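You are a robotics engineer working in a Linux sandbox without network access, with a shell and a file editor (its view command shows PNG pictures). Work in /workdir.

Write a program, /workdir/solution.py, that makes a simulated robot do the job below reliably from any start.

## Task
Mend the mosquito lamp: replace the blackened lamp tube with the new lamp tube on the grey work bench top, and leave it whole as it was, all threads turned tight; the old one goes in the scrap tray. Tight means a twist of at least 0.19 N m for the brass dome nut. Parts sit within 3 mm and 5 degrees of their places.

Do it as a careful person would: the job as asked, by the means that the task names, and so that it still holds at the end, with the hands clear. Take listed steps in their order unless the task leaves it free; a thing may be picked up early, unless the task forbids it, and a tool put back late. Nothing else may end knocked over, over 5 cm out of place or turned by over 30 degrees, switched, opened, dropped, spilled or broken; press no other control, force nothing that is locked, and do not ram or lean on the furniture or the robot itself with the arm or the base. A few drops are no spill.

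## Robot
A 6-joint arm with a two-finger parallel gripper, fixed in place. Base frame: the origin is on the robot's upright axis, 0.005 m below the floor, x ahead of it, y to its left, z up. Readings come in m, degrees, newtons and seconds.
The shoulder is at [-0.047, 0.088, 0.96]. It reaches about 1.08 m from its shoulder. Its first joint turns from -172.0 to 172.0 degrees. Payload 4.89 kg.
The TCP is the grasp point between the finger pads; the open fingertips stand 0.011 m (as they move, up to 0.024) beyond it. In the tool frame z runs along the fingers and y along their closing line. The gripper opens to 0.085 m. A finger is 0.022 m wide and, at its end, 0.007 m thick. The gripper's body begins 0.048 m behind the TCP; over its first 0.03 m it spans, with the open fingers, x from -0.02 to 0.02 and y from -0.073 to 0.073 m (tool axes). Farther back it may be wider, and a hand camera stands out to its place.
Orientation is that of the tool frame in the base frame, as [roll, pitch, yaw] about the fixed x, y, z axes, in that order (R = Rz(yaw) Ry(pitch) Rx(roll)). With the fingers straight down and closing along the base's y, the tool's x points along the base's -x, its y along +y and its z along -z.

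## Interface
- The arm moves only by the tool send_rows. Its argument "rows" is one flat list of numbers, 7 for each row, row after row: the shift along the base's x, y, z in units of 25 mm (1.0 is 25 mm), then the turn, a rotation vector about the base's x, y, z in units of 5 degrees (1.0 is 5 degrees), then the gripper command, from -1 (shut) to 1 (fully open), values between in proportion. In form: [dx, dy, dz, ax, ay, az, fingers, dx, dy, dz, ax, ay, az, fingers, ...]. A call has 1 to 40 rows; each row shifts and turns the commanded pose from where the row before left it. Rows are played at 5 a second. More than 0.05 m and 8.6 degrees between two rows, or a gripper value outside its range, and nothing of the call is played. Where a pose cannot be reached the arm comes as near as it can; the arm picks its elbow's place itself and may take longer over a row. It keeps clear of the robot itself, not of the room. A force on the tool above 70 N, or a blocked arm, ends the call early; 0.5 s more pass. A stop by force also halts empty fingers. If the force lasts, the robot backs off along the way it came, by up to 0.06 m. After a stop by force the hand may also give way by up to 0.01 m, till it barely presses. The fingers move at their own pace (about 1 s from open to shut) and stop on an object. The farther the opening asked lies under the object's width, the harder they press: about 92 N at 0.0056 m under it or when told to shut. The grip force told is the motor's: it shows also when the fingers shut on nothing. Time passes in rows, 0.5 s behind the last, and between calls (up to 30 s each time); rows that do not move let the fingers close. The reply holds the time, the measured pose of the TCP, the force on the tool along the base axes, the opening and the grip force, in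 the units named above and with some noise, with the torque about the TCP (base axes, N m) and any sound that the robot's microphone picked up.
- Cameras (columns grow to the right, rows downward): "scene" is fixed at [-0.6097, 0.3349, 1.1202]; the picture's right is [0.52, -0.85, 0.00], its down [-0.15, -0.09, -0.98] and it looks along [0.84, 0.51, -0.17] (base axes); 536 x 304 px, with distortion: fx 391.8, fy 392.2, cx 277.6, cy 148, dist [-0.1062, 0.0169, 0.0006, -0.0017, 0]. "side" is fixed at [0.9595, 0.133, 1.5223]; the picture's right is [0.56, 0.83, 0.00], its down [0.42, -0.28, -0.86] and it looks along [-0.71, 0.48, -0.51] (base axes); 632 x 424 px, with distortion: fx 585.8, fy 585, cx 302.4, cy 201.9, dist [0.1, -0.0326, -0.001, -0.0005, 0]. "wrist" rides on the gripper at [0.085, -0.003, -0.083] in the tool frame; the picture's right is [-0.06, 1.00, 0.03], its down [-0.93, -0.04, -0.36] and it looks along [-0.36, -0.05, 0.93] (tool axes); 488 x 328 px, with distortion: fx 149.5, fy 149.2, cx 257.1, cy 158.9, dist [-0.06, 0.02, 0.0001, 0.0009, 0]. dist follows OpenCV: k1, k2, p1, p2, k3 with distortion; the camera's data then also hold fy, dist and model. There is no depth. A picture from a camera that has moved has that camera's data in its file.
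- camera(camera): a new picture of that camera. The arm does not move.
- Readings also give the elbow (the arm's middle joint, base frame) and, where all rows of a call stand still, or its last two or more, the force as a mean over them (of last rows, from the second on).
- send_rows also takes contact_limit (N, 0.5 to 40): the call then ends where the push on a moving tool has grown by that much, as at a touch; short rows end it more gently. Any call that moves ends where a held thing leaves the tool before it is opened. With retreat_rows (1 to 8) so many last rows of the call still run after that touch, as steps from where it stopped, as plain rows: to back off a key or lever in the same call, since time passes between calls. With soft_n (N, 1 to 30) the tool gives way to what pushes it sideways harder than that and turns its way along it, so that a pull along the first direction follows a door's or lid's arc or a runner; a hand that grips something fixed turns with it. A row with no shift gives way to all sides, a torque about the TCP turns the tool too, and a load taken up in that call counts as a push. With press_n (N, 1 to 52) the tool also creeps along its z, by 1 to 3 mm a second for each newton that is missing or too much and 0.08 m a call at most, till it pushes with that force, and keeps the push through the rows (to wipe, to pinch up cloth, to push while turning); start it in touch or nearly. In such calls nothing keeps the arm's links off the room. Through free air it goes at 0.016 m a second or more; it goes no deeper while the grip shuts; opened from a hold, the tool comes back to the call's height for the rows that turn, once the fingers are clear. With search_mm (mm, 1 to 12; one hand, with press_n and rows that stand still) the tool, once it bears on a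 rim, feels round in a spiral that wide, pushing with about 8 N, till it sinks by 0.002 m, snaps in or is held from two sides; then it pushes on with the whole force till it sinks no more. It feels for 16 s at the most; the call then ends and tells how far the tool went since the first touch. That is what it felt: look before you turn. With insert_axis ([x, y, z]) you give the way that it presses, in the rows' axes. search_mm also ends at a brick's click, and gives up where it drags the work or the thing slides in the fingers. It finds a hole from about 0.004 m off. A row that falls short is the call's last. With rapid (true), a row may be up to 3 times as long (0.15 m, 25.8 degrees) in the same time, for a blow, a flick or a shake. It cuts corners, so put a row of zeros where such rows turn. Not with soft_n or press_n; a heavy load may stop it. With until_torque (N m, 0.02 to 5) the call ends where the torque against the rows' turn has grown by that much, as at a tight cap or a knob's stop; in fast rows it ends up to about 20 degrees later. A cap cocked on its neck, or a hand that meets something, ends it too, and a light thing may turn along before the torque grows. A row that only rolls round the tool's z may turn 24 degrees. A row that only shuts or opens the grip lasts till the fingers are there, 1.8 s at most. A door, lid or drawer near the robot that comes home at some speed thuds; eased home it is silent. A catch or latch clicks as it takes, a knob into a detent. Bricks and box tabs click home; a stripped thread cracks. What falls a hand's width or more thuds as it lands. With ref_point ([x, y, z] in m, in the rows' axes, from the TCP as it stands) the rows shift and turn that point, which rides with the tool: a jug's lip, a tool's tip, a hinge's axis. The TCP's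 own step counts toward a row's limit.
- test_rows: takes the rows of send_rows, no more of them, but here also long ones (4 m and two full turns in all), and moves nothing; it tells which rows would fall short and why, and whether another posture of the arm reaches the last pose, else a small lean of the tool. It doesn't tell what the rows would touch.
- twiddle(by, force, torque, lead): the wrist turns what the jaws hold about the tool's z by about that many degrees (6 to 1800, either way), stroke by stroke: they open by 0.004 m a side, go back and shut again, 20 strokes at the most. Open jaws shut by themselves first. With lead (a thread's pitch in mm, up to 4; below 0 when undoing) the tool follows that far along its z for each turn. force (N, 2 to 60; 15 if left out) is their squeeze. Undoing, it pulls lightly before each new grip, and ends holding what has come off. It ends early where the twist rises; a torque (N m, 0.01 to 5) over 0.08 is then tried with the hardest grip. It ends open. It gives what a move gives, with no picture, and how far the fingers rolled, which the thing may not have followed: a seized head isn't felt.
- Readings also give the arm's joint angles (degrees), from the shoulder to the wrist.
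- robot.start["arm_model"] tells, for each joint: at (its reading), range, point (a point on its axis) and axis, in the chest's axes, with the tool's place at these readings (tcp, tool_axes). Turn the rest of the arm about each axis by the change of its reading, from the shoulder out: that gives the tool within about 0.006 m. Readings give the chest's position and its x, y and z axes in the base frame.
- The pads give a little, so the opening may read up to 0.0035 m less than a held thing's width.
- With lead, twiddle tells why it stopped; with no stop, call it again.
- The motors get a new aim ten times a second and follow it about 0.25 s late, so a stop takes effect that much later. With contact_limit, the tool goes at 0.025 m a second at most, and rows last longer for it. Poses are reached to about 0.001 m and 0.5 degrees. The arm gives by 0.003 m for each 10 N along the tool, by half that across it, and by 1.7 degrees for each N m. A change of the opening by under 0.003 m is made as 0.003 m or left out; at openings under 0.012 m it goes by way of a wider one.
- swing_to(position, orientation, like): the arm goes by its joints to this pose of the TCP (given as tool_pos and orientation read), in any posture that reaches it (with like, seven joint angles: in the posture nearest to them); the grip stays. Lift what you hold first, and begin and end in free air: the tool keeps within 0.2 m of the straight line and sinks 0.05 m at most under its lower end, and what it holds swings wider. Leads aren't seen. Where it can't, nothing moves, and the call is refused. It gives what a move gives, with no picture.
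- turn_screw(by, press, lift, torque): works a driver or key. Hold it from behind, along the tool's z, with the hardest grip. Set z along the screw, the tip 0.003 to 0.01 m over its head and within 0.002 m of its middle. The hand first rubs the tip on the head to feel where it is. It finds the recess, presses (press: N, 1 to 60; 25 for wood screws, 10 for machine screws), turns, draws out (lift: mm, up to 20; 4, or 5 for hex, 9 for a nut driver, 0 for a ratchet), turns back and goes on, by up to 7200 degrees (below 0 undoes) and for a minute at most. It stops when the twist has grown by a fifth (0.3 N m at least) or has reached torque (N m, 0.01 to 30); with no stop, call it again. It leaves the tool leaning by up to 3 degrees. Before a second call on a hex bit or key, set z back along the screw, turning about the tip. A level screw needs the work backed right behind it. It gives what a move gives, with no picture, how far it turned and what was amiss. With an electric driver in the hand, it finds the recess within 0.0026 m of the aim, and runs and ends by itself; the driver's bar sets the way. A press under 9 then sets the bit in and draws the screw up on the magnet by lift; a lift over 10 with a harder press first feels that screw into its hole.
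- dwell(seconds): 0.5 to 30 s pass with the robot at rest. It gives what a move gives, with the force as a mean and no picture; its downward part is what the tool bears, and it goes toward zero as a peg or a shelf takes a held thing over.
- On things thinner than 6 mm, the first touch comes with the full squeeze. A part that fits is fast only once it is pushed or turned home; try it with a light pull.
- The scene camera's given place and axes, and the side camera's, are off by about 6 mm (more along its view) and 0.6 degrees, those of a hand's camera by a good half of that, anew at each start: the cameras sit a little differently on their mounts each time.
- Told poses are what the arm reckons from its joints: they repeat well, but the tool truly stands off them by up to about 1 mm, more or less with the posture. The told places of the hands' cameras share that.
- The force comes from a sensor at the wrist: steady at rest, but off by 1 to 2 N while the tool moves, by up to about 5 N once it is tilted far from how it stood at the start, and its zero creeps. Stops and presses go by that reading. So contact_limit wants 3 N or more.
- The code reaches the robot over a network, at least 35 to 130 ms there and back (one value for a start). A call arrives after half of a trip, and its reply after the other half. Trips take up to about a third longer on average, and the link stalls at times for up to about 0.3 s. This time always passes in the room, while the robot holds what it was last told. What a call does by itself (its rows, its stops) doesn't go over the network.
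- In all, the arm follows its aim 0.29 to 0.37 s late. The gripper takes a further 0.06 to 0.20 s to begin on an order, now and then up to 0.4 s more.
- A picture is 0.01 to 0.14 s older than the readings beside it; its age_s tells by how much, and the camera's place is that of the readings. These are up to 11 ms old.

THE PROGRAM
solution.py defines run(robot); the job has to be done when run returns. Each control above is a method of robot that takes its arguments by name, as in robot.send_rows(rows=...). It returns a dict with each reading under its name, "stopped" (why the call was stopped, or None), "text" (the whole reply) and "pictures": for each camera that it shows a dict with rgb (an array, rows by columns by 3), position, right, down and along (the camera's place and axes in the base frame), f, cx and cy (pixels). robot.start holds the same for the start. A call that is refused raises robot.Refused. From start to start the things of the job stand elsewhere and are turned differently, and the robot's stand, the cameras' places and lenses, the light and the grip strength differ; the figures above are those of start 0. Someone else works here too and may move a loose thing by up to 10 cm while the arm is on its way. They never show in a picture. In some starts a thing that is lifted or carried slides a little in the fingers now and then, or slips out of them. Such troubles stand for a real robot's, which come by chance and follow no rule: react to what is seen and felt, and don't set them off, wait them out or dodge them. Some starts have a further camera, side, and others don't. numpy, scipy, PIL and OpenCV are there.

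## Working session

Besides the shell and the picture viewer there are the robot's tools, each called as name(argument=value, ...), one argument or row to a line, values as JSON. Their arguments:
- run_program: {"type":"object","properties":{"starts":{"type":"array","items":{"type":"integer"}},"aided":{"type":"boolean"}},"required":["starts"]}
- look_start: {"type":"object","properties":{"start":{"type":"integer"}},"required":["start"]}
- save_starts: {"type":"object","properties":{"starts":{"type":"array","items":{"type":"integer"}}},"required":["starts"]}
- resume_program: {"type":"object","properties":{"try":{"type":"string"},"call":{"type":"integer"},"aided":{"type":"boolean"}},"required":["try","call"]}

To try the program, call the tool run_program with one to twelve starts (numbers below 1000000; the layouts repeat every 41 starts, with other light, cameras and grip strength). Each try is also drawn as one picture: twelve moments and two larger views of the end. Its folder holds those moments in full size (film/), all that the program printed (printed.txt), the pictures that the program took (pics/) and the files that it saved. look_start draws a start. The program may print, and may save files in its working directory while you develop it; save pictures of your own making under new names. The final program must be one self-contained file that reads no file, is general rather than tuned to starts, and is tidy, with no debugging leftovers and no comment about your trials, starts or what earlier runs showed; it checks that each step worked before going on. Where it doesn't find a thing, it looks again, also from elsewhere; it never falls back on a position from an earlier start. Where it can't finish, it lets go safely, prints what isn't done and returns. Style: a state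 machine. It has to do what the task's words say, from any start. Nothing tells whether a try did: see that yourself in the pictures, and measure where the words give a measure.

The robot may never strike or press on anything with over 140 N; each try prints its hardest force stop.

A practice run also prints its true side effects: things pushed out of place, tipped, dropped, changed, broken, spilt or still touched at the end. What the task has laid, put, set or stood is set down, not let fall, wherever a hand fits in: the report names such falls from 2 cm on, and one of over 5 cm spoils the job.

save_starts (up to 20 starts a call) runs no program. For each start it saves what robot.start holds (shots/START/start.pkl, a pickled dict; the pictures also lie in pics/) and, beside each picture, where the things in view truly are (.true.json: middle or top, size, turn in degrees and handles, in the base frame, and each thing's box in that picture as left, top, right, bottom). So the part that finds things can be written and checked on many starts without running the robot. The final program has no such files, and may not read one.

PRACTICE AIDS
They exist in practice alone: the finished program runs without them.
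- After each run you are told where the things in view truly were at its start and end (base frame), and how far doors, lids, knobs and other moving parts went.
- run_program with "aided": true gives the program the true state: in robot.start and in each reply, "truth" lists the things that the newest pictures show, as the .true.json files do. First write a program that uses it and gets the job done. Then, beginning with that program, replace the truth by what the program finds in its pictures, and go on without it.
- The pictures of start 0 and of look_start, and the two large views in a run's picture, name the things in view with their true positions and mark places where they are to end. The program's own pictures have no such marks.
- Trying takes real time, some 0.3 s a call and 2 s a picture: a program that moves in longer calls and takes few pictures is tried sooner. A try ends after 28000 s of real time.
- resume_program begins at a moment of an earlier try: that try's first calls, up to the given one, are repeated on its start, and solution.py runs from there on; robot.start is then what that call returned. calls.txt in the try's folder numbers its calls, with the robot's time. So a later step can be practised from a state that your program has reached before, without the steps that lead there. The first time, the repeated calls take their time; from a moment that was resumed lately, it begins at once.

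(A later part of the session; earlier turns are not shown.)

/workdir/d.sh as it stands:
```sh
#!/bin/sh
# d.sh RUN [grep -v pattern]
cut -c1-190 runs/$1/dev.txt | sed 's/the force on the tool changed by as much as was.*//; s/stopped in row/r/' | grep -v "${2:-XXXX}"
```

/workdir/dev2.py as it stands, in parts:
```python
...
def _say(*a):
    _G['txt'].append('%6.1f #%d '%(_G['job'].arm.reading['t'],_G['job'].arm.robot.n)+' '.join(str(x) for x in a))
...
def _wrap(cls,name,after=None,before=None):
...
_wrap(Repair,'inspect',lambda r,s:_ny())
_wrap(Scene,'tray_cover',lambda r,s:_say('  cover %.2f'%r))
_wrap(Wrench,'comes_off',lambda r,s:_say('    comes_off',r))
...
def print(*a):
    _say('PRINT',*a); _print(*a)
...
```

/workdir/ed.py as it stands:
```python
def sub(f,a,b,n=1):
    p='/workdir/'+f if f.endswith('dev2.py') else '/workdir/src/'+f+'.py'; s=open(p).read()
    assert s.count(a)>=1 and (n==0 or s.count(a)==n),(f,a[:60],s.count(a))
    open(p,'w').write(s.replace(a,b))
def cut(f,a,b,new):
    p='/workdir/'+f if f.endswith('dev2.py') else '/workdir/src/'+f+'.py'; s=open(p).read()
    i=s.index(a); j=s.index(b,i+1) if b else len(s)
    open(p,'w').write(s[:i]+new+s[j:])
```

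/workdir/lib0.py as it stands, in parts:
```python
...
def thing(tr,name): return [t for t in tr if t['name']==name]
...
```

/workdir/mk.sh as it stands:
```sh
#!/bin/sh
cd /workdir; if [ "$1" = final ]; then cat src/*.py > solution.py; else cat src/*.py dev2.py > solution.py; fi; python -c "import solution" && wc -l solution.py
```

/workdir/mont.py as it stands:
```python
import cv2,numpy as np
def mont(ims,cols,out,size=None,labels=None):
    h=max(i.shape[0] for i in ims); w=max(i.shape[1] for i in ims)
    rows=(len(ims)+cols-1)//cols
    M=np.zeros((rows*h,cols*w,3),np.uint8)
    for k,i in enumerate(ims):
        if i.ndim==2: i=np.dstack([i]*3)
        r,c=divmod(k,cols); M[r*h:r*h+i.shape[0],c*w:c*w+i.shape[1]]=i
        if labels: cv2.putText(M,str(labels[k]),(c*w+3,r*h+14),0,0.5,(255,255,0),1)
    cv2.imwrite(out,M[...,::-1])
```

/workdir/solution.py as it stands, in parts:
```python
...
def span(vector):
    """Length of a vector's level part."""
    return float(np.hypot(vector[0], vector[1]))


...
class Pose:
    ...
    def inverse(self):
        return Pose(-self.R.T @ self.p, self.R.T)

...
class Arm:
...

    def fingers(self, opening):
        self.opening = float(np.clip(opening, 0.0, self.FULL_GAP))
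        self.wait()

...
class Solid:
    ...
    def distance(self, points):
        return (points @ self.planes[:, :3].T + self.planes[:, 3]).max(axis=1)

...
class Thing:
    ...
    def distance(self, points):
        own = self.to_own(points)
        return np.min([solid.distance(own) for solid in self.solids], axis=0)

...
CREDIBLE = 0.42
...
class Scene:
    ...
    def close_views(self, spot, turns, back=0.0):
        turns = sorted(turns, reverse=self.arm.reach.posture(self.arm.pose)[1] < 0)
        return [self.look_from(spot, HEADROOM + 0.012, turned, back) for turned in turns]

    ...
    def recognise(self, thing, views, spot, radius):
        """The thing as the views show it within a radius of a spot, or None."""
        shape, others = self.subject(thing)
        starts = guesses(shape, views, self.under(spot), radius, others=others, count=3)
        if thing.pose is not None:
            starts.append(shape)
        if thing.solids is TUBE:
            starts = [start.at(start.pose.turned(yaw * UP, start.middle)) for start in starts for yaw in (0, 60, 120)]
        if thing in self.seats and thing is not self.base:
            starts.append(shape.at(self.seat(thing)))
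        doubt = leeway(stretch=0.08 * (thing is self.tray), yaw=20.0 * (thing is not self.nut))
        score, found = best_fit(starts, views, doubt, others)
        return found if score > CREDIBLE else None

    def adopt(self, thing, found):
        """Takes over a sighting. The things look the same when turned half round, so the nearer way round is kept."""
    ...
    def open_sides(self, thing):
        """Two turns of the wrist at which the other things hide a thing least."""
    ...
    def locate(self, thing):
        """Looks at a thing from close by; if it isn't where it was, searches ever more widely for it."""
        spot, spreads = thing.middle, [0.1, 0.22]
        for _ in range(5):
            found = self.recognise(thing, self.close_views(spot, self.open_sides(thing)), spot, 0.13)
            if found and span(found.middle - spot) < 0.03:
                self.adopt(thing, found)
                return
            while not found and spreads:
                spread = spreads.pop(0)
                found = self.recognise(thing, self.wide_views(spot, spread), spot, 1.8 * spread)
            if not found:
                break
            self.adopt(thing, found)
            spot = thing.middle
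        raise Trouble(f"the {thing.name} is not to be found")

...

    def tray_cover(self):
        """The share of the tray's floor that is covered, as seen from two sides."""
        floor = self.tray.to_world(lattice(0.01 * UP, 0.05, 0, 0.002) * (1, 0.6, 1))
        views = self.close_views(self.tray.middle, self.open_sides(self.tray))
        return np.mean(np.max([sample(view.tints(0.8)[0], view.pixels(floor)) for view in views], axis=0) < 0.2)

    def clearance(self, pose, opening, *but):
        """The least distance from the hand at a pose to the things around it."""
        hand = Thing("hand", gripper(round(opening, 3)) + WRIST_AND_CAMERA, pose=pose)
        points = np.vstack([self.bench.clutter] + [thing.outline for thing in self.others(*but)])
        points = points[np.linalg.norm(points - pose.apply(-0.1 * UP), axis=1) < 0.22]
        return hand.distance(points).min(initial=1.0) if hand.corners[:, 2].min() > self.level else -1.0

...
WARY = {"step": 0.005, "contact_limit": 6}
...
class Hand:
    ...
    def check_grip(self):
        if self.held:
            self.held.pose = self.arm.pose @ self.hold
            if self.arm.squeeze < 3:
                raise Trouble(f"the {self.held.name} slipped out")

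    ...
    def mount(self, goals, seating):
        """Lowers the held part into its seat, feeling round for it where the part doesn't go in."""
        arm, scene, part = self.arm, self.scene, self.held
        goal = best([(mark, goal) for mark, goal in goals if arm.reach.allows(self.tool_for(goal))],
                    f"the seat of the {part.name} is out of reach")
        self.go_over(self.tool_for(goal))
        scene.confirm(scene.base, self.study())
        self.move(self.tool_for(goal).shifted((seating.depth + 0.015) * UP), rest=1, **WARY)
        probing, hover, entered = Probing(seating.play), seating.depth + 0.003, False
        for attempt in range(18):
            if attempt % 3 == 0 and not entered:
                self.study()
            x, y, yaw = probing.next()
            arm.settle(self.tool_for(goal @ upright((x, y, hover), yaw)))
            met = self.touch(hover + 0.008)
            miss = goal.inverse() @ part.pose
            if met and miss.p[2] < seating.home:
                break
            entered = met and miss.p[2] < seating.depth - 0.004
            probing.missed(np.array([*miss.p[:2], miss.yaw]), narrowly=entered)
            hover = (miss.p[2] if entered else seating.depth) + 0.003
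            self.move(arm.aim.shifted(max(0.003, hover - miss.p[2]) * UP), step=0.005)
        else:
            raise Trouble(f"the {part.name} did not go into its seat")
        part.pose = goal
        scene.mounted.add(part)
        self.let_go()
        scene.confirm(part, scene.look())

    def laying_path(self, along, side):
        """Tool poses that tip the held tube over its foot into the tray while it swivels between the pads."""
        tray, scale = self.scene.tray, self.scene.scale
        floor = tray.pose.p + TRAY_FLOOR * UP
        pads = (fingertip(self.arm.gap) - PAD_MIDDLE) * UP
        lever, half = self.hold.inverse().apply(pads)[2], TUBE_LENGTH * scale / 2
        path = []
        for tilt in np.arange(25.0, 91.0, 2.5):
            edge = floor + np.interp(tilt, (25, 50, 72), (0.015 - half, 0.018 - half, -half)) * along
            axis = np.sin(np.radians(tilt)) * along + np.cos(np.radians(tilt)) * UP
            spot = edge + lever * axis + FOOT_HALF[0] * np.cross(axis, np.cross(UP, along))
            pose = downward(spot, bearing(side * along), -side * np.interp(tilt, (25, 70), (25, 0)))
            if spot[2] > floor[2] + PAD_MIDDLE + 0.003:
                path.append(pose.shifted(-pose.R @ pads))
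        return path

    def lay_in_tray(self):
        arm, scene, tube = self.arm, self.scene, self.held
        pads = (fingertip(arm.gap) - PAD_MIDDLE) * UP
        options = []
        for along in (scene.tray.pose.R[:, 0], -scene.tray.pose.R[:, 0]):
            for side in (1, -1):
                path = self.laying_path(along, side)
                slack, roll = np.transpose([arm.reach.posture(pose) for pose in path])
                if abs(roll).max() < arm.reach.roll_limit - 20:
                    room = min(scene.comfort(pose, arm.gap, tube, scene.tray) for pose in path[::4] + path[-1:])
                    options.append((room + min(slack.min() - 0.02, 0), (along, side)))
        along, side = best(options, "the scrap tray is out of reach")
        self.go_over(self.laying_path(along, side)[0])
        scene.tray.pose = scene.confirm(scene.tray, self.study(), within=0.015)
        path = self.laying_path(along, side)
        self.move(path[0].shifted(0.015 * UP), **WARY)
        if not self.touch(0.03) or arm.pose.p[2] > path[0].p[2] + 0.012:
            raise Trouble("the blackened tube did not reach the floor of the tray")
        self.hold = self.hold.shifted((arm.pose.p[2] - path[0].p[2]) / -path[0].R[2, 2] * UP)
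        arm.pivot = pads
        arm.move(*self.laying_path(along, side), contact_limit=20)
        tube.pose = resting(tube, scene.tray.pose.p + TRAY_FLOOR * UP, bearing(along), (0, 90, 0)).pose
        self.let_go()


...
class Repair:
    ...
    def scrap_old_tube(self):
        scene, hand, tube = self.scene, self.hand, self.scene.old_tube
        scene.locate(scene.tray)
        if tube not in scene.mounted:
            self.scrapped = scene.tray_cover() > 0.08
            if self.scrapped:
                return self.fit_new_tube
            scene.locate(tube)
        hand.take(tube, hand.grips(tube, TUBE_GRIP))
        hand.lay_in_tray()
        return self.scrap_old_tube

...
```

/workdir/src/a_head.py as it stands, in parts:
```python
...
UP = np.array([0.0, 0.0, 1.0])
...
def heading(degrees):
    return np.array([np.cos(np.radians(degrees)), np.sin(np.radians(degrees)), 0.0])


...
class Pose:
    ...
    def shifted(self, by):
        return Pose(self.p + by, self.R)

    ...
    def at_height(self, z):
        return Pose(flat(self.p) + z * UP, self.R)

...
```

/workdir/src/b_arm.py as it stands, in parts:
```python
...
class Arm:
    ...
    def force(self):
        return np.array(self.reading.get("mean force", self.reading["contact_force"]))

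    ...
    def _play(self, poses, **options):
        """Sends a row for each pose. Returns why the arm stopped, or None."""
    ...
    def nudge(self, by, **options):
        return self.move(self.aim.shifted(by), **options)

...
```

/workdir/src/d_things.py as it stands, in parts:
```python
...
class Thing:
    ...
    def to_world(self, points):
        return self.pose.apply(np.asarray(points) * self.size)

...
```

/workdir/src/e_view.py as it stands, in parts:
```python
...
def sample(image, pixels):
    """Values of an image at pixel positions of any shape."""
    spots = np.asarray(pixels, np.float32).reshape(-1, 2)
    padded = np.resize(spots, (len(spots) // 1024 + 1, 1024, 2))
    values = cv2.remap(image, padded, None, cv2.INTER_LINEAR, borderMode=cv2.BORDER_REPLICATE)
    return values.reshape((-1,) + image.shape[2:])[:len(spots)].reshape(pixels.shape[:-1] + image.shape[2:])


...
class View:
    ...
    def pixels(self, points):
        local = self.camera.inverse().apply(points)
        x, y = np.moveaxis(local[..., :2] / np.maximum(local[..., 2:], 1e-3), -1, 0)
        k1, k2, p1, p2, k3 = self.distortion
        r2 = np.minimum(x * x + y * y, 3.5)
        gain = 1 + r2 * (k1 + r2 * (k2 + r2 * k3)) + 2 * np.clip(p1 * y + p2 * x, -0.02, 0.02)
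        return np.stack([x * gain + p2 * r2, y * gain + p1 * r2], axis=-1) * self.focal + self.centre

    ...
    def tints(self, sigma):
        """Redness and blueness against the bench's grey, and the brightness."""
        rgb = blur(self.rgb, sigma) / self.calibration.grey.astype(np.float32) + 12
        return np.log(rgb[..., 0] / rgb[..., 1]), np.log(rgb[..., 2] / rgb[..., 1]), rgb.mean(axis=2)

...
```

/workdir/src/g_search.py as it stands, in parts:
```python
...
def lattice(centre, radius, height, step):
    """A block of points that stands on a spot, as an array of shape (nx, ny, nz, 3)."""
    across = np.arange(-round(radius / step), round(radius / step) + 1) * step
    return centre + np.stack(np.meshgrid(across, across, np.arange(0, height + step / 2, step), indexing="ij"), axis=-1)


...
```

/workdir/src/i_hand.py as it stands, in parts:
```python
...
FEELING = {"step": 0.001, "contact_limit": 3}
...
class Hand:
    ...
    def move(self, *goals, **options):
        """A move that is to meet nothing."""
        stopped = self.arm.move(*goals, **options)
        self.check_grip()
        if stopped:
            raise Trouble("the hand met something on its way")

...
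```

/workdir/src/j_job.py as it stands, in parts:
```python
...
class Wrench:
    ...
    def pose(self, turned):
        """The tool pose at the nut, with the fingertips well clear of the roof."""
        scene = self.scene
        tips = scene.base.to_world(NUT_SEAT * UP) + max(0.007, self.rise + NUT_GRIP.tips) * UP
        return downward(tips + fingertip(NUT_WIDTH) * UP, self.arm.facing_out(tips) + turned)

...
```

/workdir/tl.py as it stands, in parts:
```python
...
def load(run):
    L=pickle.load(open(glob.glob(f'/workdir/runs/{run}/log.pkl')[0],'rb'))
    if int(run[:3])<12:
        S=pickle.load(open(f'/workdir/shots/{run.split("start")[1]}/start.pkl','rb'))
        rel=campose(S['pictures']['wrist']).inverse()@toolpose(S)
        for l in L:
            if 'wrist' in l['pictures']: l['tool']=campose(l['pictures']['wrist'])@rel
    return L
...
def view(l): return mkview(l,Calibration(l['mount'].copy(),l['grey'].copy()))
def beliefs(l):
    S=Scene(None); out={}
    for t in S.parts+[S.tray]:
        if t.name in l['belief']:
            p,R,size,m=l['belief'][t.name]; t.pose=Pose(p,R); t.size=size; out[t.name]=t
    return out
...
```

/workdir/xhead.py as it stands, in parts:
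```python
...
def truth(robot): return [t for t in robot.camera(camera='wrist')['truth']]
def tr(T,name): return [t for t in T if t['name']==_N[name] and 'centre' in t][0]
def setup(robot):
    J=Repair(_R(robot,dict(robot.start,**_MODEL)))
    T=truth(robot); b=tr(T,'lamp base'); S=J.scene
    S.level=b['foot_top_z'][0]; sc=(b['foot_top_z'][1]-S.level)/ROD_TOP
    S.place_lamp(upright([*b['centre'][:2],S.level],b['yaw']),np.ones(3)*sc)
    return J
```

View /workdir/v/a.png

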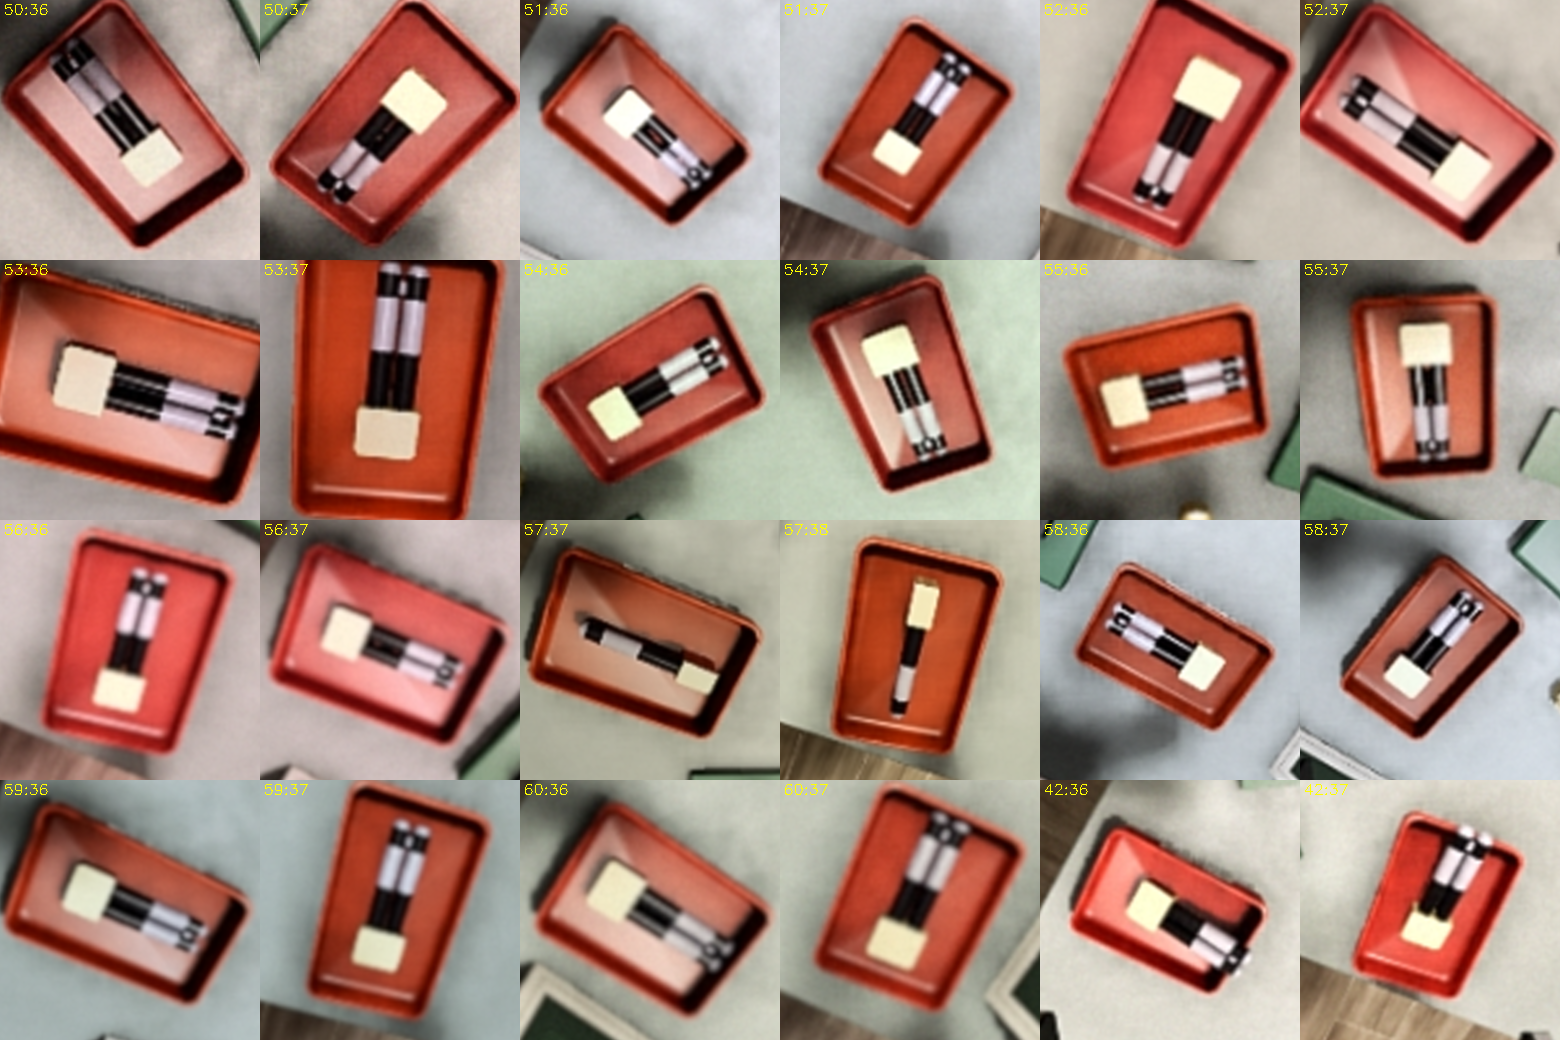

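```bash
cd /workdir && ./d.sh 022_start53 "stop r" | sed -n '/STATE fit_cage/,/STATE fit_nut/p' | cut -c1-175
```

```text
 540.4 #248 STATE fit_cage
 548.8 #252   recognise cage pic 45 2 0.69/0.89@0 0.45/0.68@14 0.42/0.53@15 0.41/0.46@15 ERR[-0.3 0.9 -1.1] yaw 0.3 tilt 0.0/0
 556.5 #255   confirm cage pic 46 0.65 0.65/0.88@0 0.37/0.48@17 d [0.0 -0.2] -0.1 ERR[-0.3 0.7 -1.1] yaw 0.2 tilt 0.0/0
 566.5 #259   close cage gap-w -0.4 48.9 [ 0.76 -0.3  -0.06] j6 0
 577.9 #264   study cage pic 47 0.76 0.75 0.55 0.48 0.48 0.48 0.46 ERR[0.8 0.8 -0.3] yaw 0.4 tilt 0.1/0 
 577.9 #264   confirm lamp base pic 47 0.73 0.73/0.37@0 0.55/0.63@32 d [-0.1 0.7] -0.2 ERR[0.5 0.4 -0.5] yaw 0.2 tilt 0.0/0
 585.5 #266   study cage pic 48 0.76 0.53 0.56 0.53 0.53 0.54 0.48 ERR[0.6 0.4 -1.0] yaw 0.3 tilt 0.1/0 
 595.4 #271     touch True bottom 19.3 seat [-0.4 -0.7 0.1]
 599.7 #274   confirm cage pic 49 0.60 0.60/0.95@0 0.43/0.90@14 d [0.5 0.1] 0.4 ERR[0.1 -0.2 -0.9] yaw 0.9 tilt 0.0/0
 599.7 #274 STATE fit_roof
 607.5 #278   recognise roof pic 51 2 0.73/0.98@0 0.42/0.42@240 0.35/0.74@21 0.33/0.74@18 ERR[-0.9 0.3 -0.4] yaw -0.4 tilt 0.0/0
 617.9 #281   confirm roof pic 52 0.12 0.38/0.74@0 0.36/0.68@21 FAILED ERR[63.1 -0.7 -0.4] yaw -0.4 tilt 0.0/0
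 617.9 #281 PRINT fit_roof: the roof is not where it was
 617.9 #281 STATE recover
 631.7 #288   recognise lamp base pic 54 2 0.69/0.38@0 0.41/0.50@28 0.40/0.48@29 0.34/0.49@26 ERR[0.8 0.3 -0.5] yaw 0.1 tilt 0.0/0
 631.7 #288 STATE fit_roof
 640.4 #292   recognise roof pic 56 2 0.65/0.92@0 0.42/0.43@275 0.30/0.72@19 0.27/0.69@23 ERR[-0.3 1.2 -0.4] yaw -0.2 tilt 0.0/0
 647.3 #296   recognise roof pic 58 2 0.71/0.97@0 0.40/0.46@271 0.36/0.72@21 0.35/0.74@21 ERR[-0.8 1.2 -0.4] yaw 0.3 tilt 0.0/0
 657.9 #299   confirm roof pic 59 0.78 0.78/0.99@0 0.45/0.73@18 d [0.3 0.1] -0.2 ERR[-0.5 1.3 -0.4] yaw 0.1 tilt 0.0/0
 665.8 #303   close roof gap-w -0.3 46.8 [ 0.73 -0.4   0.63] j6 1
 677.5 #308   study roof pic 60 0.77 0.77 0.45 0.25 0.19 0.18 0.18 ERR[0.9 1.2 -0.3] yaw 0.3 tilt 0.3/0 
 677.5 #308   confirm lamp base pic 60 0.70 0.70/0.43@0 0.61/0.46@31 d [0.4 0.7] 0.2 ERR[1.1 0.4 -0.5] yaw 0.3 tilt 0.0/0
 680.3 #310   study roof pic 61 0.77 0.77 0.37 0.20 0.17 0.23 0.33 ERR[0.8 1.5 -0.3] yaw 0.3 tilt 0.2/0 
 686.7 #312     touch True bottom 138.1 seat [0.2 -0.3 16.4]
 690.3 #315     touch True bottom 139.2 seat [-0.6 0.1 17.5]
 694.3 #318     touch True bottom 138.2 seat [0.1 -0.1 16.5]
 698.4 #321     touch True bottom 138.2 seat [-0.1 -0.1 16.5]
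 705.8 #327     touch True bottom 137.3 seat [-0.6 -0.1 15.6]
 711.8 #332     touch True bottom 138.1 seat [0.2 0.2 16.4]
 715.8 #335     touch True bottom 138.2 seat [0.1 0.0 16.5]
 719.7 #338     touch True bottom 138.2 seat [-0.1 0.0 16.5]
 723.6 #341     touch True bottom 138.4 seat [0.1 0.8 16.7]
 727.3 #344     touch True bottom 138.1 seat [-0.2 0.5 16.4]
 731.2 #347     touch True bottom 138.1 seat [-0.2 0.2 16.4]
 737.2 #352     touch True bottom 138.4 seat [-0.3 0.2 16.7]
 741.2 #355     touch True bottom 138.2 seat [-0.1 0.2 16.5]
 746.3 #359     touch True bottom 138.1 seat [-1.0 0.0 16.4]
 750.9 #363     touch True bottom 139.6 seat [-0.3 0.4 17.9]
 755.0 #366     touch True bottom 138.3 seat [-0.1 0.3 16.6]
 759.0 #369     touch True bottom 138.1 seat [-0.8 0.2 16.4]
 762.8 #372     touch True bottom 138.3 seat [-0.3 0.3 16.6]
 763.7 #373 PRINT fit_roof: the roof did not go into its seat
 763.7 #373 STATE recover
 773.4 #378   study roof pic 62 0.79 0.80 0.78 0.13 0.17 0.20 0.20 ERR[0.3 0.7 -1.3] yaw 0.1 tilt 0.1/0 
 786.6 #380     touch True bottom -0.1
 791.9 #383   confirm roof pic 63 0.75 0.75/0.99@0 0.36/0.75@20 d [0.1 -1.0] -0.6 ERR[0.3 0.2 -0.4] yaw -0.6 tilt 0.0/0
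 800.0 #387   recognise lamp base pic 65 2 0.65/0.38@0 0.39/0.49@28 0.36/0.48@29 0.35/0.47@27 ERR[0.8 0.0 -0.5] yaw 0.1 tilt 0.0/0
 800.0 #387 STATE fit_roof
 808.6 #391   recognise roof pic 67 2 0.72/0.98@0 0.43/0.41@238 0.35/0.74@22 0.32/0.74@19 ERR[-0.4 0.6 -0.4] yaw -0.1 tilt 0.0/0
 819.0 #394   confirm roof pic 68 0.80 0.80/0.99@0 0.45/0.72@21 d [0.3 0.1] 0.2 ERR[-0.2 0.7 -0.4] yaw 0.1 tilt 0.0/0
 829.1 #400   close roof gap-w -0.3 46.6 [ 0.29 -0.71  0.55] j6 -3
 840.4 #405   study roof pic 69 0.75 0.75 0.44 0.22 0.20 0.23 0.18 ERR[-0.1 0.4 -1.0] yaw 0.2 tilt 0.1/0 
 840.4 #405   confirm lamp base pic 69 0.69 0.69/0.45@0 0.53/0.44@31 d [0.4 -0.8] 0.1 ERR[1.0 -0.1 -0.5] yaw 0.2 tilt 0.0/0
 843.3 #407   study roof pic 70 0.76 0.76 0.36 0.20 0.17 0.23 0.35 ERR[0.3 1.0 -1.1] yaw 0.2 tilt 0.1/0 
 856.5 #412     touch True bottom 121.0 seat [0.2 -0.2 -0.7]
 860.1 #415   confirm roof pic 71 0.75 0.75/0.99@0 0.41/0.75@18 d [-0.3 -0.1] -0.0 ERR[0.3 0.6 0.3] yaw 0.1 tilt 0.0/0
 860.1 #415 STATE fit_nut
```

```bash
cd /workdir && cat xhead.py x.sh; cat e12.py | head -40
```

```text
# ===== experiment head
import pickle, traceback
class _R:
    def __init__(s,r,st): s.r=r; s.start=st; s.Refused=r.Refused
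    def __getattr__(s,n): return getattr(s.r,n)
_MODEL=pickle.loads(MODELBYTES)
_N={'lamp base':'mosquito lamp base','cage':'lamp cage','roof':'lamp roof','dome nut':'brass dome nut','new tube':'lamp tube','blackened tube':'blackened lamp tube','scrap tray':'scrap tray'}
def truth(robot): return [t for t in robot.camera(camera='wrist')['truth']]
def tr(T,name): return [t for t in T if t['name']==_N[name] and 'centre' in t][0]
def setup(robot):
    J=Repair(_R(robot,dict(robot.start,**_MODEL)))
    T=truth(robot); b=tr(T,'lamp base'); S=J.scene
    S.level=b['foot_top_z'][0]; sc=(b['foot_top_z'][1]-S.level)/ROD_TOP
    S.place_lamp(upright([*b['centre'][:2],S.level],b['yaw']),np.ones(3)*sc)
    return J
#!/bin/sh
cd /workdir; python - <<P
import pickle,glob
S=pickle.load(open('shots/0/start.pkl','rb'))
m=pickle.dumps({k:S[k] for k in ('arm_model','chest position')})
open('solution.py','w').write(''.join(open(f).read() for f in sorted(glob.glob('src/*.py')))+open('xhead.py').read().replace('MODELBYTES',repr(m))+open('$1').read())
P
python -c "import solution"
def run(robot):
    J=setup(robot); A,W,S=J.arm,J.wrench,J.scene
    def ang():
        T=truth(robot); return tr(T,'dome nut')['yaw']-tr(T,'lamp base')['yaw'],tr(T,'lamp base')['yaw']
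    def reset():
        W.centre(); A.fingers(0); W.bear_down(15); W.bear_down(15); A.roll(60,4); W.bear_down(0); W.grip(40)
    a1=ang()[0]
    reset(); W.bear_down(2); A.roll(-80,2,until_torque=0.04); a0=ang()[0]
    rel=lambda:'%d(%d)'%(lambda a:(-wrap(a[0]-a0),a[1]))(ang())
    print('first snug',-wrap(a1-a0))
    for k in range(3):
        reset(); W.bear_down(8); A.roll(-90-7*k,8,until_torque=0.1); o=[rel()]; J.hand.let_go()
        for j in range(3):
            r=W.tighten(0.3,16); o.append(rel()+'YN'[not r])
        print(*o)
```

```bash
cd /workdir && cat > e13.py <<'E'
def run(robot):
    J=setup(robot); A,H,S=J.arm,J.hand,J.scene
    A.opening=A.gap-0.0077; A.aim=A.pose.shifted(-A.GIVE*A.force)
    P0=A.pose; z=lambda:(A.pose.p[2]-P0.p[2])*1e3
    def down(): A.nudge(-0.007*UP,**FEELING); return z()<-2
    def spiral(r):
        c=A.aim; n=36
        A.move(*[c.shifted(r*k/n*heading(k*30)) for k in range(1,n+1)],c)
    def star(r):
        c=A.aim
        A.move(*[c.shifted(s*r*heading(a)) for a in (0,45,90,135) for s in (1,-1)],c,step=0.0005)
    def builtin(r): A._play([A.aim]*3,press_n=4,search_mm=2)
    rng=np.random.default_rng(1)
    for name,f,r in (('spiral',spiral,0.0015),('star',star,0.0015),('builtin',builtin,0)):
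        o=[]
        for k in range(7):
            A.move(A.aim.at_height(P0.p[2]+0.003),step=0.003)
            A.move(P0.shifted(0.003*UP+0.002*heading(k*137+40)),step=0.001,rest=2)
            if down(): o.append('free'); continue
            f0=A.force.round(1); t=A.reading['t']; f(r); z1=z()
            o.append('%s %.1f %s %.0fs'%(f0,z1,'YN'[not down()],A.reading['t']-t))
        print(name,*o,sep=' | ')
        b=tr(truth(robot),'lamp base'); print(b['centre'],b['yaw'],b['tilt'])
E
./x.sh e13.py
```

```text
(no output)
```

resume_program(
  try="022_start53",
  call=312,
  aided=true,
)

```text
start 53: the program ran to its end; ended at 975 s after 108 calls; force stops 0; side effects: mz roof is still touched; picture: runs/023_start53/film.png
truly, at the start (base frame, m): mosquito lamp base middle [0.28, 0.606, 0.819], turned -11.0 degrees; lamp tube middle [0.15, 0.606, 0.788], turned -39.0 degrees; lamp tube middle [0.259, 0.61, 0.807], turned -11.0 degrees; lamp cage middle [0.28, 0.606, 0.814], turned -11.0 degrees; lamp roof middle [0.28, 0.606, 0.873], turned -11.0 degrees; brass dome nut middle [0.28, 0.606, 0.896], turned -30.0 degrees; blackened lamp tube middle [0.302, 0.602, 0.807], turned -11.0 degrees; scrap tray top [0.346, 0.763, 0.745], turned 5.0 degrees; tennis ball middle [-0.113, 0.727, 0.778], turned -35.0 degrees; brown lost property dish middle [-0.113, 0.727, 0.753], turned -35.0 degrees; thumb nut middle [-0.23, 0.698, 0.751], turned 21.0 degrees
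truly, at the end (base frame, m): mosquito lamp base middle [0.28, 0.605, 0.819], turned -11.0 degrees; lamp tube middle [0.301, 0.601, 0.807], turned -11.0 degrees; lamp tube middle [0.258, 0.609, 0.807], turned -11.0 degrees; lamp cage middle [0.279, 0.605, 0.814], turned -11.0 degrees; lamp roof middle [0.279, 0.605, 0.873], turned -11.0 degrees; brass dome nut middle [0.184, 0.695, 0.751], turned 54.0 degrees; blackened lamp tube middle [0.34, 0.763, 0.752], turned -176.0 degrees; scrap tray top [0.351, 0.763, 0.745], turned 5.0 degrees; scrap tray middle [0.351, 0.763, 0.754], turned 5.0 degrees; lamp leaflet middle [0.193, 0.993, 0.877], turned -2.0 degrees; tennis ball middle [-0.113, 0.727, 0.778], turned -35.0 degrees; brown lost property dish middle [-0.113, 0.727, 0.753], turned -35.0 degrees
spiral | [-0.3 -0.8 -0.2] 0.2 N 9s | [ 1.7 -0.6  0.5] 0.1 N 10s | [ 0.7  1.1 -1.7] -0.5 N 10s | free | [1.  1.9 0. ] 0.5 N 10s | [ 0.7 -0.9  0.6] -0.2 Y 10s | [ 1.1 -1.1  0.7] 0.1 N 9s
[0.28, 0.605, 0.819] -11.0 0
star | [ 0.5 -1.2  0. ] -0.3 Y 13s | [ 1.6 -0.6 -1. ] 1.3 N 13s | [ 0.7  1.  -0.3] 0.1 N 12s | free | [ 2.6  1.2 -0.8] 0.5 N 12s | free | [ 2.5 -3.3 -1.3] -0.5 Y 13s
[0.28, 0.605, 0.819] -11.0 0
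builtin | [-0.3 -2.3  0.2] -17.1 Y 10s | [ 1.6 -0.4 -0.7] -17.3 Y 9s | [0.  0.3 0.1] -17.5 Y 7s | [ 0.2 -0.9  0.3] -17.2 Y 10s | [0.7 0.1 0.9] -17.4 Y 10s | [-3.4 -1.8 -1.5] -17.4 Y 8s | [ 1.3  0.  -0.6] -17.1 Y 8s
[0.28, 0.605, 0.819] -11.0 0
```

```bash
cd /workdir && cat > t23.py <<'E'
from tl import *
for r in sorted(glob.glob('runs/022_*'))[1:]+sorted(glob.glob('runs/016_*')):
    run=r.split('/')[-1]; L=load(run)
    I=[i for i,l in enumerate(L) if l['tag']=='scrap_old_tube']
    if len(I)<6: continue
    o=[]
    for J in (I[:2],I[4:6]):
        tray=beliefs(L[J[-1]+1])['scrap tray']
        floor=tray.to_world(lattice(0.01*UP,0.05,0,0.002)*(1,0.6,1))
        R=[sample(view(L[i]).tints(0.8)[0],view(L[i]).pixels(floor)) for i in J]
        o.append(' '.join('%.2f'%np.mean(x<0.2) for x in R)+' ; '+' '.join('%.2f'%np.mean(x<0.35*np.median(x)) for x in R))
    print(run,*o,sep='   |   ')
E
python t23.py
```

```text
022_start50   |   0.00 0.44 ; 0.00 0.00   |   0.28 0.65 ; 0.26 0.18
022_start51   |   0.07 0.00 ; 0.00 0.00   |   0.22 0.43 ; 0.24 0.20
022_start52   |   0.35 0.00 ; 0.00 0.00   |   0.47 0.25 ; 0.22 0.28
022_start53   |   0.09 0.00 ; 0.00 0.00   |   0.23 0.32 ; 0.28 0.26
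022_start54   |   0.00 0.01 ; 0.00 0.01   |   0.35 0.31 ; 0.20 0.32
022_start55   |   0.00 0.00 ; 0.00 0.00   |   0.38 0.36 ; 0.29 0.36
022_start56   |   0.03 0.00 ; 0.00 0.00   |   0.32 0.25 ; 0.22 0.30
022_start57   |   0.00 0.02 ; 0.00 0.00   |   0.11 0.29 ; 0.14 0.10
022_start58   |   0.00 0.00 ; 0.00 0.00   |   0.39 0.36 ; 0.32 0.36
022_start59   |   0.00 0.00 ; 0.00 0.00   |   0.26 0.37 ; 0.31 0.22
022_start60   |   0.20 0.00 ; 0.00 0.00   |   0.26 0.54 ; 0.27 0.22
016_start17   |   0.00 0.00 ; 0.00 0.00   |   0.38 0.34 ; 0.33 0.35
016_start41   |   0.00 0.15 ; 0.00 0.00   |   0.30 0.55 ; 0.32 0.12
016_start42   |   0.00 0.05 ; 0.00 0.00   |   0.28 0.29 ; 0.34 0.25
016_start43   |   0.00 0.22 ; 0.00 0.00   |   0.26 0.53 ; 0.29 0.20
016_start45   |   0.00 0.43 ; 0.00 0.05   |   0.60 0.37 ; 0.26 0.34
016_start46   |   0.00 0.27 ; 0.00 0.00   |   0.23 0.52 ; 0.25 0.14
016_start47   |   0.00 0.06 ; 0.00 0.00   |   0.44 0.30 ; 0.26 0.31
016_start48   |   0.00 0.00 ; 0.00 0.00   |   0.30 0.28 ; 0.26 0.32
016_start49   |   0.00 0.00 ; 0.00 0.00   |   0.44 0.33 ; 0.33 0.31
016_start50   |   0.00 0.40 ; 0.00 0.00   |   0.29 0.62 ; 0.26 0.17
016_start54   |   0.00 0.01 ; 0.00 0.01   |   0.37 0.33 ; 0.18 0.34
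```

```bash
cd /workdir && python - <<'E'
from ed import *
# in-tray check
cut('h_scene','    def tray_cover(self):','    def clearance','''    def tray_cover(self):
        """Looks at the tray, and gives the share of its floor that something covers."""
        views = self.locate(self.tray)
        floor = self.tray.to_world(lattice(0.01 * UP, 0.05, 0, 0.002) * (1, 0.6, 1))
        redness = [sample(view.tints(0.8)[0], view.pixels(floor)) for view in views]
        return np.mean([red < 0.35 * np.median(red) for red in redness])

''')
sub('h_scene','''        """Looks at a thing from close by; if it isn't where it was, searches ever more widely for it."""
        spot, spreads = thing.middle, [0.1, 0.22]
        for _ in range(5):
            found = self.recognise(thing, self.close_views(spot, self.open_sides(thing)), spot, 0.13)
            if found and span(found.middle - spot) < 0.03:
                self.adopt(thing, found)
                return
''','''        """Looks at a thing from close by, and gives those views. If it has gone, searches ever more widely."""
        spot, spreads = thing.middle, [0.1, 0.22]
        for _ in range(5):
            views = self.close_views(spot, self.open_sides(thing))
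            found = self.recognise(thing, views, spot, 0.13)
            if found and span(found.middle - spot) < 0.03:
                self.adopt(thing, found)
                return views
''')
sub('h_scene','''        return found if score > CREDIBLE else None
''','''        return found if score > CREDIBLE and not self.clashes(found, others) else None

    def clashes(self, thing, others):
        """Whether a thing would stand on the bench where one of the others does."""
        foot = thing.pose.p + 0.005 * UP
        return foot[2] < self.level + 0.012 and any(other.distance([foot])[0] < 0 for other in others)
''')
sub('j_job','''        scene.locate(scene.tray)
        if tube not in scene.mounted:
            self.scrapped = scene.tray_cover() > 0.08
            if self.scrapped:
''','''        covered = scene.tray_cover() > 0.06
        if tube not in scene.mounted:
            self.scrapped = covered
            if self.scrapped:
''')
# laying
sub('i_hand',"(0.015 - half, 0.018 - half, -half)","(0.005 - half, 0.008 - half, -half)")
sub('i_hand','''        self.move(path[0].shifted(0.015 * UP), **WARY)
''','''        inside = path[0].shifted(0.015 * along + 0.012 * UP)
        self.move(inside.shifted(0.04 * UP), inside, path[0].shifted(0.012 * UP), **WARY)
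''')
# feel round
sub('b_arm','''    def fingers(self, opening):''','''    def feel_round(self):
        """Lets the tool feel round in a small spiral till it sinks in, and then press lightly on."""
        self._play([self.aim] * 3, press_n=4, search_mm=2)
        self.aim = self.pose.shifted(-self.GIVE * self.force)

    def fingers(self, opening):''')
sub('i_hand','''            miss = goal.inverse() @ part.pose
            if met and miss.p[2] < seating.home:
                break
            entered = met and miss.p[2] < seating.depth - 0.004
''','''            entered = met and part.pose.p[2] < goal.p[2] + seating.depth - 0.004
            if entered and part.pose.p[2] > goal.p[2] + seating.home:
                arm.feel_round()
                self.check_grip()
            miss = goal.inverse() @ part.pose
            if met and miss.p[2] < seating.home:
                break
''')
sub('dev2.py',"_wrap(Scene,'tray_cover'","_wrap(Arm,'feel_round',lambda r,s:_say('    feel_round',s.force,s.reading['text'][:150].replace('\\n',' ')))\n_wrap(Scene,'tray_cover'")
E
./mk.sh; python -m pyflakes solution.py 2>/dev/null | head
```

```text
1784 solution.py
```

run_program(
  starts=[44,57,53,42,50,41],
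  aided=true,
)

```text
start 44: the program ran to its end; ended at 971 s after 501 calls; force stops 0; side effects: none; picture: runs/024_start44/film.png
truly, at the start (base frame, m): mosquito lamp base middle [0.476, 0.749, 0.819], turned -74.0 degrees; lamp tube middle [0.279, 0.852, 0.787], turned 78.0 degrees; lamp tube middle [0.469, 0.771, 0.806], turned -74.0 degrees; lamp cage middle [0.476, 0.749, 0.813], turned -74.0 degrees; lamp roof middle [0.476, 0.749, 0.875], turned -74.0 degrees; brass dome nut middle [0.476, 0.749, 0.899], turned 86.0 degrees; blackened lamp tube middle [0.482, 0.727, 0.806], turned -74.0 degrees; scrap tray top [0.626, 0.629, 0.742], turned -37.0 degrees; tennis ball middle [0.16, 0.762, 0.775], turned 28.0 degrees; brown lost property dish middle [0.16, 0.762, 0.751], turned 28.0 degrees
truly, at the end (base frame, m): mosquito lamp base middle [0.475, 0.749, 0.819], turned -74.0 degrees; lamp tube middle [0.482, 0.727, 0.806], turned 106.0 degrees; lamp tube middle [0.469, 0.771, 0.806], turned -74.0 degrees; lamp cage middle [0.475, 0.748, 0.813], turned -74.0 degrees; lamp roof middle [0.476, 0.749, 0.875], turned -74.0 degrees; brass dome nut middle [0.475, 0.749, 0.897], turned -63.0 degrees; blackened lamp tube middle [0.632, 0.625, 0.749], turned -37.0 degrees; scrap tray top [0.626, 0.629, 0.742], turned -37.0 degrees; lamp leaflet middle [0.609, 0.987, 0.861], turned -44.0 degrees; scrap tray middle [0.626, 0.629, 0.752], turned -37.0 degrees; tennis ball middle [0.16, 0.762, 0.775], turned 28.0 degrees
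The lamp is mended; its nut took a twist of 0.30 N m.

start 57: the program ran to its end; ended at 1064 s after 550 calls; force stops 0; side effects: none; picture: runs/024_start57/film.png
truly, at the start (base frame, m): mosquito lamp base middle [0.111, 0.664, 0.824], turned -51.0 degrees; lamp tube middle [-0.067, 0.873, 0.792], turned 23.0 degrees; lamp tube middle [0.097, 0.682, 0.812], turned -51.0 degrees; lamp cage middle [0.111, 0.664, 0.819], turned -51.0 degrees; lamp roof middle [0.111, 0.664, 0.88], turned -51.0 degrees; brass dome nut middle [0.111, 0.664, 0.904], turned 158.0 degrees; blackened lamp tube middle [0.125, 0.647, 0.812], turned -51.0 degrees; scrap tray top [0.338, 0.704, 0.748], turned -1.0 degrees; tennis ball middle [-0.115, 0.678, 0.781], turned 12.0 degrees; brown lost property dish middle [-0.115, 0.678, 0.757], turned 12.0 degrees
truly, at the end (base frame, m): mosquito lamp base middle [0.109, 0.666, 0.824], turned -53.0 degrees; lamp tube middle [0.123, 0.648, 0.812], turned 127.0 degrees; lamp tube middle [0.096, 0.684, 0.812], turned -53.0 degrees; lamp cage middle [0.108, 0.666, 0.819], turned -53.0 degrees; lamp roof middle [0.109, 0.667, 0.88], turned -56.0 degrees; brass dome nut middle [0.109, 0.666, 0.902], turned 81.0 degrees; blackened lamp tube middle [0.338, 0.703, 0.763], turned 89.0 degrees; scrap tray top [0.338, 0.704, 0.748], turned -1.0 degrees; tennis ball middle [-0.115, 0.678, 0.781], turned 12.0 degrees; brown lost property dish middle [-0.115, 0.678, 0.757], turned 12.0 degrees; scrap tray middle [0.338, 0.704, 0.758], turned -1.0 degrees; lamp leaflet middle [0.167, 1.041, 0.875], turned -18.0 degrees
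fit_nut: the dome nut did not go into its seat
The lamp is mended; its nut took a twist of 0.30 N m.

start 53: the program ran to its end; ended at 1015 s after 478 calls; force stops 0; side effects: none; picture: runs/024_start53/film.png
truly, at the start (base frame, m): mosquito lamp base middle [0.28, 0.606, 0.819], turned -11.0 degrees; lamp tube middle [0.15, 0.606, 0.788], turned -39.0 degrees; lamp tube middle [0.259, 0.61, 0.807], turned -11.0 degrees; lamp cage middle [0.28, 0.606, 0.814], turned -11.0 degrees; lamp roof middle [0.28, 0.606, 0.873], turned -11.0 degrees; brass dome nut middle [0.28, 0.606, 0.896], turned -30.0 degrees; blackened lamp tube middle [0.302, 0.602, 0.807], turned -11.0 degrees; scrap tray top [0.346, 0.763, 0.745], turned 5.0 degrees; tennis ball middle [-0.113, 0.727, 0.778], turned -35.0 degrees; brown lost property dish middle [-0.113, 0.727, 0.753], turned -35.0 degrees; thumb nut middle [-0.23, 0.698, 0.751], turned 21.0 degrees
truly, at the end (base frame, m): mosquito lamp base middle [0.281, 0.606, 0.819], turned -11.0 degrees; lamp tube middle [0.303, 0.602, 0.807], turned -10.0 degrees; lamp tube middle [0.259, 0.61, 0.807], turned -11.0 degrees; lamp cage middle [0.28, 0.606, 0.814], turned -11.0 degrees; lamp roof middle [0.28, 0.605, 0.873], turned -10.0 degrees; brass dome nut middle [0.281, 0.606, 0.895], turned -108.0 degrees; blackened lamp tube middle [0.341, 0.762, 0.752], turned -175.0 degrees; scrap tray top [0.346, 0.763, 0.745], turned 5.0 degrees; scrap tray middle [0.346, 0.763, 0.754], turned 5.0 degrees
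The lamp is mended; its nut took a twist of 0.30 N m.

start 42: the program ran to its end; ended at 947 s after 455 calls; force stops 0; side effects: none; picture: runs/024_start42/film.png
truly, at the start (base frame, m): mosquito lamp base middle [0.534, 0.682, 0.821], turned -69.0 degrees; lamp tube middle [0.507, 0.872, 0.79], turned 71.0 degrees; lamp tube middle [0.526, 0.703, 0.809], turned -69.0 degrees; lamp cage middle [0.534, 0.682, 0.816], turned -69.0 degrees; lamp roof middle [0.534, 0.682, 0.876], turned -69.0 degrees; brass dome nut middle [0.534, 0.682, 0.899], turned 63.0 degrees; blackened lamp tube middle [0.542, 0.661, 0.809], turned -69.0 degrees; scrap tray top [0.753, 0.599, 0.747], turned -38.0 degrees
truly, at the end (base frame, m): mosquito lamp base middle [0.534, 0.682, 0.821], turned -68.0 degrees; lamp tube middle [0.543, 0.662, 0.809], turned 111.0 degrees; lamp tube middle [0.526, 0.702, 0.809], turned -68.0 degrees; lamp cage middle [0.535, 0.683, 0.816], turned -69.0 degrees; lamp roof middle [0.535, 0.682, 0.876], turned -68.0 degrees; brass dome nut middle [0.534, 0.682, 0.897], turned 175.0 degrees; blackened lamp tube middle [0.75, 0.601, 0.754], turned -38.0 degrees; scrap tray top [0.759, 0.594, 0.747], turned -38.0 degrees; tennis ball middle [0.335, 0.781, 0.78], turned -18.0 degrees; brown lost property dish middle [0.335, 0.781, 0.755], turned -18.0 degrees; scrap tray middle [0.759, 0.594, 0.757], turned -38.0 degrees; lamp leaflet middle [0.735, 0.936, 0.868], turned -33.0 degrees
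The lamp is mended; its nut took a twist of 0.30 N m.

start 50: the program ran to its end; ended at 1105 s after 526 calls; force stops 0; side effects: none; picture: runs/024_start50/film.png
truly, at the start (base frame, m): mosquito lamp base middle [0.107, 0.641, 0.813], turned -16.0 degrees; lamp tube middle [-0.061, 0.845, 0.783], turned -162.0 degrees; lamp tube middle [0.087, 0.647, 0.802], turned -16.0 degrees; lamp cage middle [0.107, 0.641, 0.808], turned -16.0 degrees; lamp roof middle [0.107, 0.641, 0.866], turned -16.0 degrees; brass dome nut middle [0.107, 0.641, 0.887], turned -16.0 degrees; blackened lamp tube middle [0.128, 0.635, 0.802], turned -16.0 degrees; scrap tray top [0.103, 0.775, 0.741], turned -9.0 degrees; tennis ball middle [-0.21, 0.62, 0.773], turned -16.0 degrees; brown lost property dish middle [-0.21, 0.62, 0.749], turned -16.0 degrees; scrap tray middle [0.103, 0.775, 0.75], turned -9.0 degrees; yellow pump head middle [-0.204, 0.754, 0.747], turned -15.0 degrees
truly, at the end (base frame, m): mosquito lamp base middle [0.107, 0.641, 0.813], turned -16.0 degrees; lamp tube middle [0.128, 0.635, 0.802], turned -18.0 degrees; lamp tube middle [0.087, 0.647, 0.802], turned -16.0 degrees; lamp cage middle [0.108, 0.64, 0.808], turned -16.0 degrees; lamp roof middle [0.107, 0.64, 0.866], turned -17.0 degrees; brass dome nut middle [0.107, 0.641, 0.887], turned 153.0 degrees; blackened lamp tube middle [0.108, 0.775, 0.747], turned 171.0 degrees; scrap tray top [0.101, 0.776, 0.741], turned -9.0 degrees; scrap tray middle [0.101, 0.776, 0.75], turned -9.0 degrees; tennis ball middle [-0.21, 0.62, 0.773], turned -16.0 degrees; lamp leaflet middle [0.111, 1.018, 0.872], turned 4.0 degrees
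The lamp is mended; its nut took a twist of 0.23 N m.

start 41: the program ran to its end; ended at 1053 s after 482 calls; force stops 0; side effects: none; picture: runs/024_start41/film.png
truly, at the start (base frame, m): mosquito lamp base middle [0.078, 0.703, 0.825], turned -35.0 degrees; lamp tube middle [-0.016, 0.925, 0.793], turned 175.0 degrees; lamp tube middle [0.059, 0.716, 0.812], turned -35.0 degrees; lamp cage middle [0.078, 0.703, 0.819], turned -35.0 degrees; lamp roof middle [0.078, 0.703, 0.88], turned -35.0 degrees; brass dome nut middle [0.078, 0.703, 0.903], turned 88.0 degrees; blackened lamp tube middle [0.096, 0.69, 0.812], turned -35.0 degrees; scrap tray top [0.222, 0.839, 0.749], turned 0.0 degrees
truly, at the end (base frame, m): mosquito lamp base middle [0.078, 0.703, 0.825], turned -34.0 degrees; lamp tube middle [0.096, 0.691, 0.812], turned -34.0 degrees; lamp tube middle [0.059, 0.716, 0.812], turned -34.0 degrees; lamp cage middle [0.079, 0.703, 0.819], turned -34.0 degrees; lamp roof middle [0.078, 0.703, 0.88], turned -34.0 degrees; brass dome nut middle [0.078, 0.703, 0.902], turned 61.0 degrees; blackened lamp tube middle [0.228, 0.837, 0.756], turned -1.0 degrees; scrap tray top [0.222, 0.839, 0.749], turned 0.0 degrees; scrap tray middle [0.222, 0.839, 0.758], turned 0.0 degrees; tennis ball middle [-0.208, 0.721, 0.782], turned -59.0 degrees; brown lost property dish middle [-0.208, 0.721, 0.758], turned -59.0 degrees
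The lamp is mended; its nut took a twist of 0.30 N m.
```

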